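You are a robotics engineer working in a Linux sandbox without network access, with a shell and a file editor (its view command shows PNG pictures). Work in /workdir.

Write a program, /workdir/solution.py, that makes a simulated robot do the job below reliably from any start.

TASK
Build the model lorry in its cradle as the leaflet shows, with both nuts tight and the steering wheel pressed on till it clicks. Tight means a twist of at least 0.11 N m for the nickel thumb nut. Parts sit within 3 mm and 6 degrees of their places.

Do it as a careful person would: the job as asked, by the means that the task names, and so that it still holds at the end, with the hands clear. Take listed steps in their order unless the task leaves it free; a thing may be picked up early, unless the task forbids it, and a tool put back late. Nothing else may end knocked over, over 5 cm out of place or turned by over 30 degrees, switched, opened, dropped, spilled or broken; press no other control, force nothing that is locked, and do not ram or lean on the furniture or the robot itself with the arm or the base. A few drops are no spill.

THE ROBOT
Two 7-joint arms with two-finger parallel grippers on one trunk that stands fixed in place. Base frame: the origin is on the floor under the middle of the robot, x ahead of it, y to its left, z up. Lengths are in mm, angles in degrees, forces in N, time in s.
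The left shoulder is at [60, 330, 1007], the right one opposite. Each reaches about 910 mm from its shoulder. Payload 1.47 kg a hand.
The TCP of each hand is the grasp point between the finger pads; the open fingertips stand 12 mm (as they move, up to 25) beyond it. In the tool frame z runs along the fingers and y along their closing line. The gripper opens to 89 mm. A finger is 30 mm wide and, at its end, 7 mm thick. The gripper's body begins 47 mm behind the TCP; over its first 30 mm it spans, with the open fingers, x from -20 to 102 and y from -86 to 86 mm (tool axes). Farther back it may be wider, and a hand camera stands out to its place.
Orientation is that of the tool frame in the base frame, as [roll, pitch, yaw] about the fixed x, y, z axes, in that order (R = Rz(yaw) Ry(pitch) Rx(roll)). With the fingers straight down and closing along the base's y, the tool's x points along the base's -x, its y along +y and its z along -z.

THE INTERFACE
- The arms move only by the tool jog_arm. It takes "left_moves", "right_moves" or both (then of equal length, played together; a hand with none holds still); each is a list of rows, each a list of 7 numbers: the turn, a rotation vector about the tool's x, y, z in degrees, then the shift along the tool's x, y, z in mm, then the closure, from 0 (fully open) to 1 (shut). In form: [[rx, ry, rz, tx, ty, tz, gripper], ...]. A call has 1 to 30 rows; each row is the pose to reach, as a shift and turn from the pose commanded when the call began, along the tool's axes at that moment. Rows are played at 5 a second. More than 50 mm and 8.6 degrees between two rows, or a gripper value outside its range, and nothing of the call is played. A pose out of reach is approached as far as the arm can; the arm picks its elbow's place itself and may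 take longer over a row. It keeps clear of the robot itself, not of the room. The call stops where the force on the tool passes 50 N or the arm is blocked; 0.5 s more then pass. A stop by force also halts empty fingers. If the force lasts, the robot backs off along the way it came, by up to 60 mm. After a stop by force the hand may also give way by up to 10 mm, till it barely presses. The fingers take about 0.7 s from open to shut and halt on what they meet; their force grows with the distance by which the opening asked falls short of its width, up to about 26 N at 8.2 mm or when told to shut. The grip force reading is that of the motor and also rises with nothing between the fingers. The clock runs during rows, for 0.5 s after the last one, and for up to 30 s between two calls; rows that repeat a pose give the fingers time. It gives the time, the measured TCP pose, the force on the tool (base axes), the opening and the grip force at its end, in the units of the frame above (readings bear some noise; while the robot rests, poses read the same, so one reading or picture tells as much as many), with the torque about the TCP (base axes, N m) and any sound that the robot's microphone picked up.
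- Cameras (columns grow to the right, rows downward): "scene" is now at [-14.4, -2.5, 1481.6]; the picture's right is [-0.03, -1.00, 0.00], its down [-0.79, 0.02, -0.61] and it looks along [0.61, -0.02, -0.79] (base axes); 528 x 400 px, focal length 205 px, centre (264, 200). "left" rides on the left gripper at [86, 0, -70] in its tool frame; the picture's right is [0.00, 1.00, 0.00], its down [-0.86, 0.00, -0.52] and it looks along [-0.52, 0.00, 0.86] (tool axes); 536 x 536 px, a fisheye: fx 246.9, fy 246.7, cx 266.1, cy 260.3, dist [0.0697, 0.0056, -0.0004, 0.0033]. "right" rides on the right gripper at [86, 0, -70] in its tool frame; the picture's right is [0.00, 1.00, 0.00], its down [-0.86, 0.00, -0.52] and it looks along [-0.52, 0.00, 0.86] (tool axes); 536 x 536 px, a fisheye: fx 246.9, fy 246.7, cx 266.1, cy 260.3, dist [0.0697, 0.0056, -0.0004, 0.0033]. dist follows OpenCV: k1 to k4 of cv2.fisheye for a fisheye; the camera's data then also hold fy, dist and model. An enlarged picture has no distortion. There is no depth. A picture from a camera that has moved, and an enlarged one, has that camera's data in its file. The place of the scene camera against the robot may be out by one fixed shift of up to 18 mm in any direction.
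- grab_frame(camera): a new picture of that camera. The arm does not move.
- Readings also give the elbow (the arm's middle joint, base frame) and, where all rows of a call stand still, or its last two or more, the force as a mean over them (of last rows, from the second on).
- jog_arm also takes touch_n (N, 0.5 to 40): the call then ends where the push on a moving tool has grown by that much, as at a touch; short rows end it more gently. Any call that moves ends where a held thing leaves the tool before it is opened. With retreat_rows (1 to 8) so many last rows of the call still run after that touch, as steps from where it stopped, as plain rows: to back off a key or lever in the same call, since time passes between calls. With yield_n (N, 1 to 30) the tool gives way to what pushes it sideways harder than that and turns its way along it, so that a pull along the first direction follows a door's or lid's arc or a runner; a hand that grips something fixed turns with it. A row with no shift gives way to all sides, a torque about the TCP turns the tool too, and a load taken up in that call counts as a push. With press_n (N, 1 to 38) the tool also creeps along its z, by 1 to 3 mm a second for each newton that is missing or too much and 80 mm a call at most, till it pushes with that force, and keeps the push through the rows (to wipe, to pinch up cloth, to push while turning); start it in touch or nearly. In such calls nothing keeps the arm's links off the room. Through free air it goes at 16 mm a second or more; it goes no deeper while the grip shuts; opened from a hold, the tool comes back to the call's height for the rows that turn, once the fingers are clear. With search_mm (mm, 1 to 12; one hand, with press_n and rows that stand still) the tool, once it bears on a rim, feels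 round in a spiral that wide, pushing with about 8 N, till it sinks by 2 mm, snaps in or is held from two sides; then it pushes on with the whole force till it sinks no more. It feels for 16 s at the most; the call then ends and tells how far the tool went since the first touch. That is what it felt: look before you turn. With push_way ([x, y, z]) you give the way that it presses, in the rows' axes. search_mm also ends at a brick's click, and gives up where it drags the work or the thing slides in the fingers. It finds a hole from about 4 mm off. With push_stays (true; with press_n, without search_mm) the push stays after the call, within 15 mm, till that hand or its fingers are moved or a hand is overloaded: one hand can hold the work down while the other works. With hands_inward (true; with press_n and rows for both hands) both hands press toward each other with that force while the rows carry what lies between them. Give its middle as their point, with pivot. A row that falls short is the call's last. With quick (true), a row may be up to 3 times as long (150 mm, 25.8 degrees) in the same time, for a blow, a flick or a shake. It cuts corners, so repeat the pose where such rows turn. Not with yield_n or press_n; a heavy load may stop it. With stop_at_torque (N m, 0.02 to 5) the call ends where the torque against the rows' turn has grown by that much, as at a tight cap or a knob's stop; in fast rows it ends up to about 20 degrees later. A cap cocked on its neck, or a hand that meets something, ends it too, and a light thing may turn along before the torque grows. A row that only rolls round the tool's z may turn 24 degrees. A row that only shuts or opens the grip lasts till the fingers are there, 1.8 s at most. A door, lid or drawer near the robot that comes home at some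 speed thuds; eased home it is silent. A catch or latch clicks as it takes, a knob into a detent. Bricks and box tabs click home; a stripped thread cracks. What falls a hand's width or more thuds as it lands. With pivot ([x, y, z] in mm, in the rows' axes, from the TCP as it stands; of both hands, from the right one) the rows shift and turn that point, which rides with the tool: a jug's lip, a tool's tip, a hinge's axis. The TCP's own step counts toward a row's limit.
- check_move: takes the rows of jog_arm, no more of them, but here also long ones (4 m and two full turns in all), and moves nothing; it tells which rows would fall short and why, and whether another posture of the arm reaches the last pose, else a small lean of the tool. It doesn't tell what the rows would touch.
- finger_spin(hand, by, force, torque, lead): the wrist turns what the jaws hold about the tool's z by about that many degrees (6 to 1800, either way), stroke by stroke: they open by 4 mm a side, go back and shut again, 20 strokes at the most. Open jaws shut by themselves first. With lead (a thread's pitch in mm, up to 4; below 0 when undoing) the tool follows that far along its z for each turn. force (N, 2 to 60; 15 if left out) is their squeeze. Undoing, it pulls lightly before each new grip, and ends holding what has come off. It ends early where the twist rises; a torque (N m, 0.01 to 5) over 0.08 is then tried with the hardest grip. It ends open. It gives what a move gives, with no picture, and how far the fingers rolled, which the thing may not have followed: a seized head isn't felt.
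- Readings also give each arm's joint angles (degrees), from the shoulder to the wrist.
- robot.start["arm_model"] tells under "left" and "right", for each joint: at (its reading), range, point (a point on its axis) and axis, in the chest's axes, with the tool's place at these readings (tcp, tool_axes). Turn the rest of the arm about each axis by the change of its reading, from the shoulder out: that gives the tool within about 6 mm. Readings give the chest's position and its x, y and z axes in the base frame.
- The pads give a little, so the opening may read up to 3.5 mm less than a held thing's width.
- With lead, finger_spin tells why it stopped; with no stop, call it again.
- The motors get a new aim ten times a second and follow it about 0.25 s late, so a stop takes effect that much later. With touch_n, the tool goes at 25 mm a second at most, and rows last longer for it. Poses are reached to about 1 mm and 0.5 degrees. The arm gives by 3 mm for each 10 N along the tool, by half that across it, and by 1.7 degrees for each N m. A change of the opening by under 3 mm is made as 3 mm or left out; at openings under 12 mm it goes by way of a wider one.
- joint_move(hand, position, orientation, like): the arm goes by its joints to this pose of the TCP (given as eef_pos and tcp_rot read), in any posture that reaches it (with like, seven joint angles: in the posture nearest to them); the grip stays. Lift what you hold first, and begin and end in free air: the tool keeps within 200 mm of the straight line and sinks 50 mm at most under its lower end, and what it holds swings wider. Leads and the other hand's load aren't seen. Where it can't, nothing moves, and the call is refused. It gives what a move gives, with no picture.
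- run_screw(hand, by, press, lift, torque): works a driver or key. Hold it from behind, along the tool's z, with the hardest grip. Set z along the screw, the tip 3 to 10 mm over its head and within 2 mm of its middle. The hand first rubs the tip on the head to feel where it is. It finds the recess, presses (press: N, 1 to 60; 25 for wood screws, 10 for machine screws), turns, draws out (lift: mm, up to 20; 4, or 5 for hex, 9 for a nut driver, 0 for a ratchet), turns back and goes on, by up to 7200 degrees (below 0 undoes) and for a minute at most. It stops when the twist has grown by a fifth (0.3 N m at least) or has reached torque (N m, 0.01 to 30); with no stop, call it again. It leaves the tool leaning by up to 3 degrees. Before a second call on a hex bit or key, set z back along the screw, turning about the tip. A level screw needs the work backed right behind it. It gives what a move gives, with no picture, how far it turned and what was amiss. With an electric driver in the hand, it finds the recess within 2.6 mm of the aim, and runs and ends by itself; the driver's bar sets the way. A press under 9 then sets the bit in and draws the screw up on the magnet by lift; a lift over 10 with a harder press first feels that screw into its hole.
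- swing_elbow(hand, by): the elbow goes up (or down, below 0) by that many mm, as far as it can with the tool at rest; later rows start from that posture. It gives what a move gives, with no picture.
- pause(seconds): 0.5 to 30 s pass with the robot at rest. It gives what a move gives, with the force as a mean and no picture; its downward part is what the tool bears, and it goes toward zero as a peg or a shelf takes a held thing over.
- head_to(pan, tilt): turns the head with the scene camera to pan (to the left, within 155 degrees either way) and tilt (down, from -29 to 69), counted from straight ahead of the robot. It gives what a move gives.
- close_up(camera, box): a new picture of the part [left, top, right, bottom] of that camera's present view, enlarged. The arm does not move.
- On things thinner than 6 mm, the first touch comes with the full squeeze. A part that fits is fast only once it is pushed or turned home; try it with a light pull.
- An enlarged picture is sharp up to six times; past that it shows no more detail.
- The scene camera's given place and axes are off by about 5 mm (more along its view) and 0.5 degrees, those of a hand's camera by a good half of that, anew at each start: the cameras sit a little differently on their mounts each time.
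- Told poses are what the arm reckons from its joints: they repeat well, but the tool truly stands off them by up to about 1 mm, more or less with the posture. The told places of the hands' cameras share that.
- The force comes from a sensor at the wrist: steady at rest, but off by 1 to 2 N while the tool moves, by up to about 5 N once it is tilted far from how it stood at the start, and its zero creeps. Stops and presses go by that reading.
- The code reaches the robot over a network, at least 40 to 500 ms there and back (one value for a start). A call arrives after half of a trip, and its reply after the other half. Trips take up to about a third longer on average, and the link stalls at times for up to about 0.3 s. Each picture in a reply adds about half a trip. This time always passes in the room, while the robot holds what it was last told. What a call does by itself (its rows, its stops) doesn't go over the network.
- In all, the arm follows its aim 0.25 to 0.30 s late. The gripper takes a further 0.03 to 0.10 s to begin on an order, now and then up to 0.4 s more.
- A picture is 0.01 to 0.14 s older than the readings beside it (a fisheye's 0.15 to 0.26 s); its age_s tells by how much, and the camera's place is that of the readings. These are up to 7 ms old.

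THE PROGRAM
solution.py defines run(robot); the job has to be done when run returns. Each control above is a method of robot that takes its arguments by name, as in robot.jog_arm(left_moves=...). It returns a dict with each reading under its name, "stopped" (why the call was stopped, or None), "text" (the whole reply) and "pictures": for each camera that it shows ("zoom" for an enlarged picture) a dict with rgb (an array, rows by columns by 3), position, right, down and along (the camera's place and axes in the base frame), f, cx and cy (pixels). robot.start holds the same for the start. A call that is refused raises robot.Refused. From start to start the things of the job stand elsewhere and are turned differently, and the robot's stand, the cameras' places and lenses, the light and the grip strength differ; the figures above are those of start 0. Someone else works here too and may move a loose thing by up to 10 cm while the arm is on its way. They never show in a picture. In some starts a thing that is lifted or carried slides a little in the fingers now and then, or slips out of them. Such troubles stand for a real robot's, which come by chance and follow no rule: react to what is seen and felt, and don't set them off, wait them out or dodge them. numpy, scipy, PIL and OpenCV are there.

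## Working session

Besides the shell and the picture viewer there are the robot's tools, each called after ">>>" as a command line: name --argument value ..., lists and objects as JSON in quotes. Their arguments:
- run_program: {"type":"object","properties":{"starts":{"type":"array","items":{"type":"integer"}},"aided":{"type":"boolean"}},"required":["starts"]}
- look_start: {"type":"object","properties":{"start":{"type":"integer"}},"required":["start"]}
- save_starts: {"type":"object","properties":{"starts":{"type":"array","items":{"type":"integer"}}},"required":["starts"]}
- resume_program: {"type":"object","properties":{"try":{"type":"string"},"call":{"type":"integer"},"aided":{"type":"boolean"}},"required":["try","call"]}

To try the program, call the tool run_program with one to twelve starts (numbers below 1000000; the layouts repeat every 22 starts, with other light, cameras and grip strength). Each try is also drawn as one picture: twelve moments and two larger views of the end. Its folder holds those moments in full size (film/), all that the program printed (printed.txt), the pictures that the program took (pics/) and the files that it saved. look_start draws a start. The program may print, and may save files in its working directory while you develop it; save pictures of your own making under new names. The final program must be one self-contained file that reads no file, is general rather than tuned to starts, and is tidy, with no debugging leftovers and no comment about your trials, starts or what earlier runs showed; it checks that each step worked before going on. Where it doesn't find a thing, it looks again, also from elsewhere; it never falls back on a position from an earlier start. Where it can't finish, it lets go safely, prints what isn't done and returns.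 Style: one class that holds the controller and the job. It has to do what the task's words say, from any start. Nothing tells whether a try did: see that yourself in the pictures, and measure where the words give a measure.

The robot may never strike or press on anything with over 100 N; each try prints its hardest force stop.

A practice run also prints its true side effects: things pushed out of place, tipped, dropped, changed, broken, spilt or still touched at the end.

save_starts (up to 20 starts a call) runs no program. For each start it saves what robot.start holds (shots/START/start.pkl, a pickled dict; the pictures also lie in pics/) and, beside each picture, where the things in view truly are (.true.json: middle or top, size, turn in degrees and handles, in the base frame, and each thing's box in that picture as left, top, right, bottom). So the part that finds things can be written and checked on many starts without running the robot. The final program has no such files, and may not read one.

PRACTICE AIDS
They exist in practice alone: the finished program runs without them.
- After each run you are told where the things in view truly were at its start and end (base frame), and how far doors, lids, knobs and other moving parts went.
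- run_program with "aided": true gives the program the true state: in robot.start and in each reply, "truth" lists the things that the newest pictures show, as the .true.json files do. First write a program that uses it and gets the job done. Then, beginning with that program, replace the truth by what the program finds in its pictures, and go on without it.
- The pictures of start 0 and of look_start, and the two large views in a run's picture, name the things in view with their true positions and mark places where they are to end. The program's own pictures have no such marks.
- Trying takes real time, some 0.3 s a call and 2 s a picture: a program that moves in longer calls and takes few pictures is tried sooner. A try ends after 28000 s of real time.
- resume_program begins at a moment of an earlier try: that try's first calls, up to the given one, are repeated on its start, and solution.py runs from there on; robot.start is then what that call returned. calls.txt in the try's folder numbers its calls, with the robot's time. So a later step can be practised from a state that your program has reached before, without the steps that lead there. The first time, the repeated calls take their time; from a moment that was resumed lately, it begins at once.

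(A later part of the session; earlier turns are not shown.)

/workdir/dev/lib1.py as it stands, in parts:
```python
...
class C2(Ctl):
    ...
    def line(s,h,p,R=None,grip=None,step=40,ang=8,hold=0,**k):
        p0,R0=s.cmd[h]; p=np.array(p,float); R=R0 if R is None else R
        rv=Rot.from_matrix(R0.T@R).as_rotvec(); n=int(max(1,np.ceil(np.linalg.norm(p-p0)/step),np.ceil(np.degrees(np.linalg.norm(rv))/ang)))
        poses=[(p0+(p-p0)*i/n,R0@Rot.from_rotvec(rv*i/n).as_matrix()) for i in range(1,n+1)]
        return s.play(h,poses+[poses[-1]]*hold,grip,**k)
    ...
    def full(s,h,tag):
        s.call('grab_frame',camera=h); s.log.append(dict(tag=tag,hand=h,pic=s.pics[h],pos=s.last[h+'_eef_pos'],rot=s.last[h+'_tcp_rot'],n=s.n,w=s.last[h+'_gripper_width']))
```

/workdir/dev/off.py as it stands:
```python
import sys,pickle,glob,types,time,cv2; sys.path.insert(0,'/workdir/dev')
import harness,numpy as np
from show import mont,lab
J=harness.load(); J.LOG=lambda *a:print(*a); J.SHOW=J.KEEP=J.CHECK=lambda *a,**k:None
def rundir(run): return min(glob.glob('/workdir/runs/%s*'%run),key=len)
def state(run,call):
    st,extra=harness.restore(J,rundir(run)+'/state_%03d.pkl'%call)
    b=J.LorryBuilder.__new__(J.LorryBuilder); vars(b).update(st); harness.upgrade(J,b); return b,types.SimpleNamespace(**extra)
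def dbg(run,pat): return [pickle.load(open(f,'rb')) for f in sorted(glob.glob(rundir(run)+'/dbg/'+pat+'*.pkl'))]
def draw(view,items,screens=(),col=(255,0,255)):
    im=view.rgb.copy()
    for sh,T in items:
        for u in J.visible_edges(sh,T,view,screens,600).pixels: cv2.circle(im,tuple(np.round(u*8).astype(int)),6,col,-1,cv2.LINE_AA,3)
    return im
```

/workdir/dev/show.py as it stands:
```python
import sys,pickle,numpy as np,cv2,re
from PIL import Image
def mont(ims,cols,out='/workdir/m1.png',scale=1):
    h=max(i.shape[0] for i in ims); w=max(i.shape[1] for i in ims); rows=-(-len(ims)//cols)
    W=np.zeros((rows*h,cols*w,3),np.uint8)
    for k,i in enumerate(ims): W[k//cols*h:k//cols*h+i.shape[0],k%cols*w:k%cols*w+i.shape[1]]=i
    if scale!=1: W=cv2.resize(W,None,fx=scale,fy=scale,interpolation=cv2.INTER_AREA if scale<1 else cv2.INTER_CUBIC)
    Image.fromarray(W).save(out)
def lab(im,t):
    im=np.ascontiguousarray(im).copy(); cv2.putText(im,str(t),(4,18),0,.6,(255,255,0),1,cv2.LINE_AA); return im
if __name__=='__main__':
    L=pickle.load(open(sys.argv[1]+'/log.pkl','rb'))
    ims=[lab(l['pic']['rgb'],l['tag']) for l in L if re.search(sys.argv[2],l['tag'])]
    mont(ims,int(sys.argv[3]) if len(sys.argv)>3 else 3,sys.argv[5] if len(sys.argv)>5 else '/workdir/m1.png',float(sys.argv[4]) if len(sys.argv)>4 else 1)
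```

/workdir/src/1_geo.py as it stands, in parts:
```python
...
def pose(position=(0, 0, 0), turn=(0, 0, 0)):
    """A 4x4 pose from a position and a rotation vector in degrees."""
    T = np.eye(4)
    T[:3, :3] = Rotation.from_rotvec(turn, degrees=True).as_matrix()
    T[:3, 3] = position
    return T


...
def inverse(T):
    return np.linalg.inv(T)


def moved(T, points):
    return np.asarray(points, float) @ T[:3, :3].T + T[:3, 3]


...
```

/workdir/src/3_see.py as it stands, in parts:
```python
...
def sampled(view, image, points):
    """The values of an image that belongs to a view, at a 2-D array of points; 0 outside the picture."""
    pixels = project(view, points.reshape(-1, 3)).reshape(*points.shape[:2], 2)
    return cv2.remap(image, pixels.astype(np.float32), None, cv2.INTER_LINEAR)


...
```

View /workdir/m1.png

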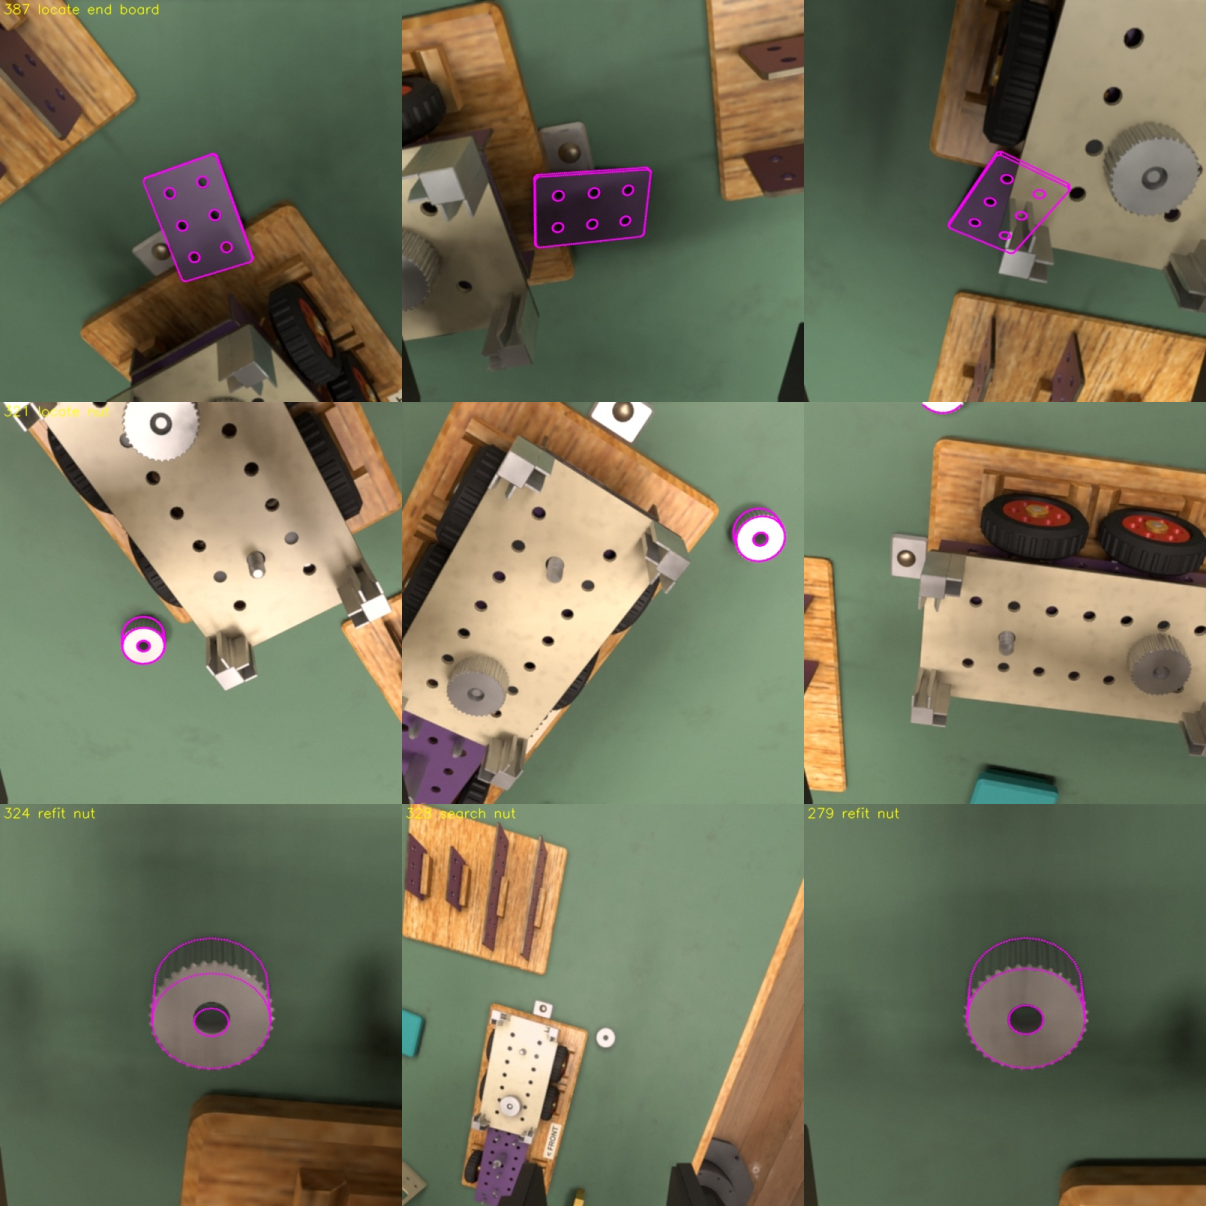

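```bash
cd /workdir && python3 dev/ev.py 047_start8 | grep -n "steering\|press\|SETB" | sed -n 1,40p | cut -c1-170; grep -n "^press" runs/047_start*/log.txt | cut -d/ -f2- | tr '\n' ' ' | sed 's/log.txt//g'
```

```text
21:70 found steering wheel [312.93 175.78 740.37] 0.0 0.82
45:121 SETBACK the wheel set slipped out of the fingers
96:359 SETBACK the end board slipped out of the fingers
121:518 SETBACK the side board slipped out of the fingers
167:979 plan steering wheel (left, c9.5 w19, tip, [6.35, 0, 6.39], [-104.96, 10, -0], [-90.57, 10, -0], goal 0 room 20.0) 
168:982 refit steering wheel [0.51 0.78] [-1.17 1.03 0.1] 0.0
169:982 plan steering wheel (left, c9.4 w19, tip, [6.35, 0, 6.39], [-104.96, 10, -0], [-90.57, 10, -0], goal 0 room 20.0) 
172:1003 press 20
173:1004 press 27
174:1005 press 34
175:1007 placed steering wheel [0.86 0.68 0.84 0.41]
177:1007 SETBACK the steering wheel is not home
178:1010 plan steering wheel (left, c9.7 w19, tip, [9.35, 0, 5.56], [-90.03, 20.33, -0.01], [-90.04, 20, -0], goal 0 room 5.5) 
179:1012 refit steering wheel [0.82 0.82] [0.24 -0.04 0.09] 0.0
180:1012 plan steering wheel (left, c9.7 w19, tip, [9.35, 0, 5.56], [-90.03, 20.33, -0.01], [-90.04, 20, -0], goal 0 room 5.5) 
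183:1033 press 20
184:1034 press 27
185:1035 press 34
186:1037 placed steering wheel [0.86 0.47 0.85 0.8]
188:1037 SETBACK the steering wheel is not home
189:1040 plan steering wheel (left, c9.8 w19, tip, [9.35, 0, 5.56], [-90.11, 20.62, -0.08], [-90.12, 20, -0], goal 0 room 5.2) 
190:1042 refit steering wheel [0.83 0.83] [0.1 0.13 0.05] 0.0
191:1042 plan steering wheel (left, c9.8 w19, tip, [9.35, 0, 5.56], [-90.11, 20.62, -0.08], [-90.12, 20, -0], goal 0 room 4.9) 
194:1063 press 20
195:1064 press 27
196:1065 press 34
197:1067 placed steering wheel [0.86 0.45 0.84 0.79]
199:1067 SETBACK the steering wheel is not home
200:1070 plan steering wheel (left, c9.8 w19, tip, [9.35, 0, 5.56], [-90.07, 20.7, -0.01], [-90.08, 20, 0], goal 0 room 4.9) 
201:1072 refit steering wheel [0.84 0.84] [0.26 0.25 0.07] 0.0
202:1072 plan steering wheel (left, c9.9 w19, tip, [9.35, 0, 5.56], [-90.07, 20.7, -0.01], [-90.08, 20, 0], goal 0 room 4.7) 
205:1089 press 20 snap
047_start10/:771:press 20 snap 047_start11/:774:press 20 snap 047_start13/:805:press 20  047_start13/:807:press 27  047_start13/:809:press 34  047_start13/:862:press 20  047_start13/:864:press 27  047_start13/:866:press 34 snap 047_start7/:1369:press 20 snap 047_start8/:1638:press 20  047_start8/:1640:press 27  047_start8/:1642:press 34  047_start8/:1689:press 20  047_start8/:1691:press 27  047_start8/:1693:press 34  047_start8/:1740:press 20  047_start8/:1742:press 27  047_start8/:1744:press 34  047_start8/:1784:press 20 snap 
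```

```bash
cd /workdir && grep -n -B22 -A26 -m1 "^press" runs/047_start13/log.txt | grep -v "truth in" | cut -d- -f2- | cut -c1-210
```

```text
511 917/1023 jog_a r 30  [444.7, -269.2, 860.4] [179.7, 0.5, -59.5] w 18.9 F [-0.2, -0.2, 0.4] [17, -6, -8, 142, -1, 44, 69]  
512 918/1025 jog_a r 7  [431.2, -277.5, 861.9] [-179.7, -0.2, -89.7] w 18.9 F [0.3, 0.0, 0.6] [14, -9, -6, 146, -2, 43, 99]  
   apparent 0.23 
   hand steering wheel [0.73 0.8 ] [0.06 0.2  0.23] [ 0.   0.1 -0. ]
   lorry 0.67 [0.02 0.23 0.24] [0.01 0.02 0.1 ]
error [ -0.18 -45.29] [0.36 0.13 0.2 ]
515 922/1028 jog_a r 2  [431.2, -277.5, 861.8] [-179.7, -0.2, -89.7] w 18.9 F [0.0, 0.1, 0.6] [14, -9, -6, 146, -2, 43, 99]  
516 924/1030 jog_a r 6  [430.3, -322.9, 845.4] [179.8, 0.2, -89.2] w 18.9 F [-0.3, -0.2, 0.4] [11, -7, -10, 147, -2, 40, 91]  
   apparent 0.13 
   hand steering wheel [0.76 0.81] [-0.15 -0.    0.17] [-0.    0.11 -0.  ]
   lorry 0.61 [ 0.04 -0.04  0.18] [-0.06  0.04  0.02]
error [ 0.74 -0.57] [ 0.03 -0.31 -0.22]
519 929/1032 jog_a r 2  [431.6, -322.1, 843.4] [179.8, 0.2, -89.2] w 18.9 F [0.1, -0.1, 0.2] [11, -7, -10, 147, -1, 40, 91]  
520 929/1034 jog_a r 2  [431.0, -323.4, 843.7] [179.8, 0.3, -89.2] w 18.9 F [0.2, -0.1, -0.2] [11, -7, -10, 147, -1, 40, 91]  
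hover [-0.1   0.03] [-0.09 -0.2  -0.19]
521 932/1037 jog_a r 11 {'touch_n': 2} [431.2, -323.3, 834.3] [179.8, 0.3, -89.2] w 18.9 F [0.2, 0.2, 0.6] [11, -6, -10, 148, -1, 38, 91] stopped in row 11 (right hand): the force on the tool changed by as mu 
down 0.2 [0.3  0.07 2.52]
522 937/1040 jog_a r 10 {'press_n': 20, 'push_way': [0.00523596383141958, -0.003490603566237719, 0.9999801999887296]} [432.4, -323.0, 824.9] [-179.8, 0.4, -89.2] w 18.9 F [-4.7, -0.2, 16.0] [11, -4, -10, 148, 0
805:press 20 
523 944/1042 jog_a r 10 {'press_n': 27, 'push_way': [0.00523596383141958, -0.003490603566237719, 0.9999801999887296]} [433.4, -323.1, 822.7] [180.0, 0.2, -89.3] w 18.9 F [-8.3, 0.6, 26.3] [11, -3, -10, 148, -1,
press 27 
524 953/1045 jog_a r 10 {'press_n': 34, 'push_way': [0.00523596383141958, -0.003490603566237719, 0.9999801999887296]} [433.8, -323.1, 822.6] [180.0, 0.1, -89.3] w 18.9 F [-11.4, 1.1, 35.1] [11, -3, -10, 148, -1
press 34 
525 956/1048 jog_a r 2  [433.6, -323.4, 823.0] [179.8, 0.3, -89.2] w 26.5 F [-0.3, 0.5, 0.5] [10, -3, -10, 148, 0, 36, 90]  
526 957/1049 jog_a r 2  [431.2, -323.1, 831.2] [179.9, 0.3, -89.2] w 26.5 F [0.1, 0.1, 0.1] [10, -5, -10, 148, -1, 38, 91]  
   lorry 0.59 [ 1.71  0.9  -1.39] [-0.02  0.   -0.68]
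   placed steering wheel [0.83 0.28 0.51 0.44]
   sits [-0.51 -0.35  0.13] [ 0.07 -0.17 -0.  ] aside 0.6 rise 0.2
SETBACK the steering wheel is not home
529 961/1051 jog_a r 2  [431.2, -323.5, 860.4] [179.9, 0.3, -89.2] w 26.5 F [-0.5, 0.1, 0.1] [10, -9, -9, 146, -2, 43, 92]  
plan steering wheel ('right', 'c9.5 w19', 'tip', array([9.35, 0.  , 5.56]), array([-90.05,  19.83,  -0.07]), array([-90.07,  20.  ,   0.  ]), 'goal 0 room 6.0')
530 963/1054 jog_a r 2  [431.2, -323.5, 860.3] [179.8, 0.3, -89.2] w 26.5 F [-0.3, 0.2, 0.4] [10, -9, -9, 146, -2, 43, 92]  
531 964/1056 jog_a r 7  [433.1, -318.0, 882.2] [-179.8, -19.7, -90.3] w 49.6 F [0.0, -0.1, 0.9] [10, -8, 1, 142, -24, 53, 117]  
   refit steering wheel [0.79 0.79] [-0.27 -1.05  0.13] 0.0
plan steering wheel ('right', 'c9.4 w19', 'tip', array([9.35, 0.  , 5.56]), array([-90.05,  19.83,  -0.07]), array([-90.07,  20.  ,   0.  ]), 'goal 0 room 6.4')
533 968/1060 jog_a r 2  [433.1, -318.1, 882.2] [-179.8, -19.7, -90.2] w 49.6 F [-0.1, 0.2, 0.6] [10, -8, 1, 142, -24, 53, 117]  
534 968/1062 jog_a r 5  [433.1, -320.2, 851.7] [179.6, -19.8, -90.0] w 30.4 F [0.0, 0.1, 0.8] [10, -4, 1, 143, -26, 49, 120]  
535 969/1063 jog_a r 2 {'touch_n': 3} [433.2, -320.2, 842.0] [-179.6, -19.7, -90.3] w 30.4 F [0.2, 0.0, 1.0] [9, -4, 1, 144, -27, 46, 121]  
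536 969/1064 jog_a r 3 {'touch_n': 3} [433.0, -320.1, 836.3] [179.7, -19.8, -90.0] w 30.4 F [0.0, 0.2, 0.3] [9, -2, 1, 144, -28, 46, 121]  
537 971/1066 jog_a r 2  [433.0, -320.1, 836.3] [179.7, -19.8, -90.0] w 18.9 F [0.1, 0.0, 0.5] [9, -2, 1, 144, -28, 46, 121]  
grasp [-0.38 -0.23  0.12] [0.21 0.03 0.05] 18.9
538 973/1067 jog_a r 2  [433.7, -320.2, 860.1] [179.7, -19.8, -90.0] w 18.9 F [0.4, 0.2, 0.3] [10, -6, 1, 143, -26, 50, 119]  
539 974/1069 jog_a r 6  [432.0, -273.2, 867.8] [-179.8, -20.1, -90.2] w 18.9 F [0.2, -0.1, 0.2] [13, -5, 5, 140, -24, 53, 124]  
```

```bash
cd /workdir/dev && sed -n 99,285p ../src/1_geo.py | sed -n '35,187p'; cat > t3.py <<'EOF'
from off import *
(v,(T,)),=dbg('047_start2','205_refit')
ims=[]
for y in (22,-22):
    xs=np.arange(-110,110,1/7); zs=np.arange(30,-8,-1/7)
    P=np.stack([np.tile(xs,(len(zs),1)),np.full((len(zs),len(xs)),y),np.tile(zs[:,None],(1,len(xs)))],-1)
    im=J.sampled(v,v.rgb,J.moved(T,P)).copy(); im=np.clip(im*1.5,0,255).astype(np.uint8)
    for x in range(-100,101,10): cv2.line(im,((x+110)*7,0),((x+110)*7,20),(255,255,0)); cv2.putText(im,str(x),((x+110)*7,32),0,.4,(255,255,0))
    for x in J.AXLES: cv2.line(im,((x+110)*7,0),((x+110)*7,300),(255,0,0))
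    for z in (0,9,23): cv2.line(im,(0,(30-z)*7),(2000,(30-z)*7),(0,255,255))
    ims.append(im)
print(J.moved(J.inverse(T),v.pose[:3,3]))
cv2.imwrite('../m1.png',np.vstack(ims)[...,::-1])
EOF
python3 t3.py
```

```text
def planes_of(solid):
    equations = ConvexHull(solid).equations
    return equations[np.unique(equations.round(4), axis=0, return_index=True)[1]]


def skin_of(solid, faces, spacing=3.5):
    """Points of a lattice that lie just inside the surface of a convex solid."""
    ticks = [np.linspace(low, high, int((high - low) / spacing) + 2) for low, high in zip(solid.min(0), solid.max(0))]
    points = np.stack(np.meshgrid(*ticks), -1).reshape(-1, 3)
    height = (points @ faces[:, :3].T + faces[:, 3]).max(1)
    return points[(height < 0.05) & (height > -2)]


def make_shape(solids, marks=(), holes=(), spacing=1.0):
    """Sample the edges of convex solids, and of marks and holes given as (outline, face normal)."""
    lines, first = [], 0
    for solid in solids:
        hull = ConvexHull(solid)
        for face, neighbours in enumerate(hull.neighbors):
            for corner, other in enumerate(neighbours):
                a, b = hull.equations[face, :3], hull.equations[other, :3]
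                if other > face and a @ b < 0.9999:
                    lines.append((*(np.delete(hull.simplices[face], corner) + first), a, b, 0.6 * (a @ b < 0.9)))
        first += len(solid)
    for number, (outline, normal) in enumerate([*marks, *holes]):
        for i in range(len(outline)):
            j = (i + 1) % len(outline)
            inward = outline.mean(0) - (outline[i] + outline[j]) / 2
            if number < len(marks):
                lines.append((first + i, first + j, normal, normal, 1.0))
            else:
                lines.append((first + i, first + j, normal, inward / np.linalg.norm(inward), 0.3))
        first += len(outline)
    corners = np.vstack([*solids, *(outline for outline, _ in [*marks, *holes])])
    i, j, side_a, side_b, crease = (np.array(column) for column in zip(*lines))
    length = np.linalg.norm(corners[j] - corners[i], axis=1)
    count = np.ceil(length / spacing).astype(int)
    line = np.repeat(np.arange(len(lines)), count)
    share = np.concatenate([(np.arange(n) + 0.5) / n for n in count])[:, None]
    points = corners[i[line]] * (1 - share) + corners[j[line]] * share
    planes = [planes_of(solid) for solid in solids]
    keep = np.ones(len(points), bool)
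    for near, far in ((side_a, side_b), (side_b, side_a)):
        across = near[line] - far[line] * (near[line] * far[line]).sum(1, keepdims=True)
        beyond = points + 0.2 * across / (np.linalg.norm(across, axis=1, keepdims=True) + 1e-9) - 0.05 * far[line]
        for faces in planes:
            keep &= ~((beyond @ faces[:, :3].T + faces[:, 3] < 0).all(1) & (i[line] < sum(map(len, solids))))
    line = line[keep]
    return SimpleNamespace(
        solids=solids, planes=planes, corners=np.vstack(solids), points=points[keep],
        along=(corners[j] - corners[i])[line] / length[line, None], side_a=side_a[line], side_b=side_b[line],
        crease=crease[line], span=(length / count / spacing)[line],
        cloud=np.vstack([points[keep], *map(skin_of, solids, planes)]))


def merged(members):
    """One shape from several, given as (shape, pose)."""
    solids = [moved(T, solid) for shape, T in members for solid in shape.solids]
    whole = SimpleNamespace(solids=solids, corners=np.vstack(solids),
                            planes=[faces @ inverse(T) for shape, T in members for faces in shape.planes],
                            points=np.vstack([moved(T, shape.points) for shape, T in members]))
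    for name in ("along", "side_a", "side_b"):
        setattr(whole, name, np.vstack([getattr(shape, name) @ T[:3, :3].T for shape, T in members]))
    for name in ("crease", "span"):
        setattr(whole, name, np.concatenate([getattr(shape, name) for shape, _ in members]))
    return whole


def cast(eye, rays, screens):
    """How far unit rays from the eye run till they meet a screen, given as (shape, pose), and which one they meet."""
    depth, met = np.full(len(rays), np.inf), np.full(len(rays), -1)
    for number, (shape, T) in enumerate(screens):
        origin, local = moved(inverse(T), eye), rays @ T[:3, :3]
        for solid, faces in zip(shape.solids, shape.planes):
            middle = solid.mean(0)
            towards = middle - origin
            near = np.flatnonzero(towards @ towards - (local @ towards) ** 2 < ((solid - middle) ** 2).sum(1).max())
            slope = local[near] @ faces[:, :3].T
            reach = -(faces[:, :3] @ origin + faces[:, 3] + 0.05) / np.where(abs(slope) < 1e-9, 1e-9, slope)
            enter = np.where(slope <= -1e-9, reach, 0).max(1)
            hit = enter < np.minimum(np.where(slope > -1e-9, reach, np.inf).min(1), depth[near])
            depth[near[hit]], met[near[hit]] = enter[hit], number
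    return depth, met


def hidden(points, eye, screens):
    distance = np.linalg.norm(points - eye, axis=1)
    return cast(eye, (points - eye) / distance[:, None], screens)[0] < distance - 0.3


# ---------------------------------------------------------------- fitting shapes to pictures

def visible_edges(shape, T, view, screens=(), most=900):
    """The edge samples of a shape that a view shows: points, pixels, normals (pixels per mm), weights."""
    eye = view.pose[:3, 3]
    towards = moved(inverse(T), eye) - shape.points
    front_a, front_b = (shape.side_a * towards).sum(1) > 0, (shape.side_b * towards).sum(1) > 0
    weight = np.where(front_a != front_b, 1.0, front_a * shape.crease) * shape.span
    index = np.flatnonzero(weight > 0)
    points = moved(T, shape.points[index])
    pixels = project(view, points)
    inside = ((pixels > 3) & (pixels < np.array(view.rgb.shape[1::-1]) - 4)).all(1)
    index, points, pixels = index[inside], points[inside], pixels[inside]
    keep = np.flatnonzero(~hidden(points, eye, [(shape, T), *screens, *view.screens]))
    keep = keep[np.linspace(0, len(keep) - 1, min(len(keep), most)).astype(int)]
    index, points, pixels = index[keep], points[keep], pixels[keep]
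    across = np.cross(shape.along[index] @ T[:3, :3].T, points - eye)
    length = np.linalg.norm(across, axis=1) + 1e-9
    across /= length[:, None]
    tangent = project(view, points + 0.01 * shape.along[index] @ T[:3, :3].T) - pixels
    tangent /= np.linalg.norm(tangent, axis=1, keepdims=True) + 1e-12
    normal = tangent[:, ::-1] * [1, -1]
    normal *= ((project(view, points + 0.01 * across) - pixels) * normal).sum(1, keepdims=True) * 100
    weight = weight[index] * length / np.linalg.norm(points - eye, axis=1)
    return SimpleNamespace(points=points, pixels=pixels, across=across, normal=normal, weight=weight, index=index)


def edge_strength(view, edges, offsets):
    """Colour contrast (0 to 1) across each edge sample at the given offsets in mm."""
    if not len(edges.points):
        return np.zeros((0, len(offsets)), np.float32)
    pitch = (offsets[1] - offsets[0]) * np.median(np.linalg.norm(edges.normal, axis=1))
    blur = max(0.8, 0.7 * pitch)
    image = cv2.GaussianBlur(view.rgb.astype(np.float32), (0, 0), blur)
    unit = edges.normal / (np.linalg.norm(edges.normal, axis=1, keepdims=True) + 1e-9)
    spots = edges.pixels[:, None] + offsets[:, None] * edges.normal[:, None]

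    def sample(shift):
        maps = [(spots + (shift * unit + side * unit[:, ::-1] * [1, -1])[:, None]).astype(np.float32)
                for side in (-2 * blur, 0, 2 * blur)]
        return sum(cv2.remap(image, m, None, cv2.INTER_LINEAR, borderMode=cv2.BORDER_REPLICATE) for m in maps) / 3

    ahead, behind = sample(blur), sample(-blur)
    step, level = ahead - behind, (ahead + behind) / 2 + 12
    brightness = level.mean(2, keepdims=True)
    shade = step.mean(2, keepdims=True) / brightness
    tint = (step - shade * level) / brightness
    contrast = shade[..., 0] ** 2 + 3 * (tint ** 2).sum(2)
    if view.mask is None:
        return np.sqrt(contrast)
    return np.sqrt(contrast) * cv2.remap(view.mask, spots.astype(np.float32), None, cv2.INTER_LINEAR)


def edge_rows(shape, T, views, screens, offsets, most=900):
    """Contrast profiles of all visible samples, their weights and how they move with the pose."""
    found = [visible_edges(shape, T, view, screens, most) for view in views]
    contrast = np.vstack([edge_strength(view, edges, offsets) for view, edges in zip(views, found)])
    across = np.vstack([edges.across for edges in found])
    lever = np.vstack([edges.points for edges in found]) - T[:3, 3]
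    slopes = np.hstack([across, np.radians(np.cross(lever, across))])
    return contrast, np.concatenate([edges.weight for edges in found]), slopes, found


[-88.38 176.29  14.35]
```

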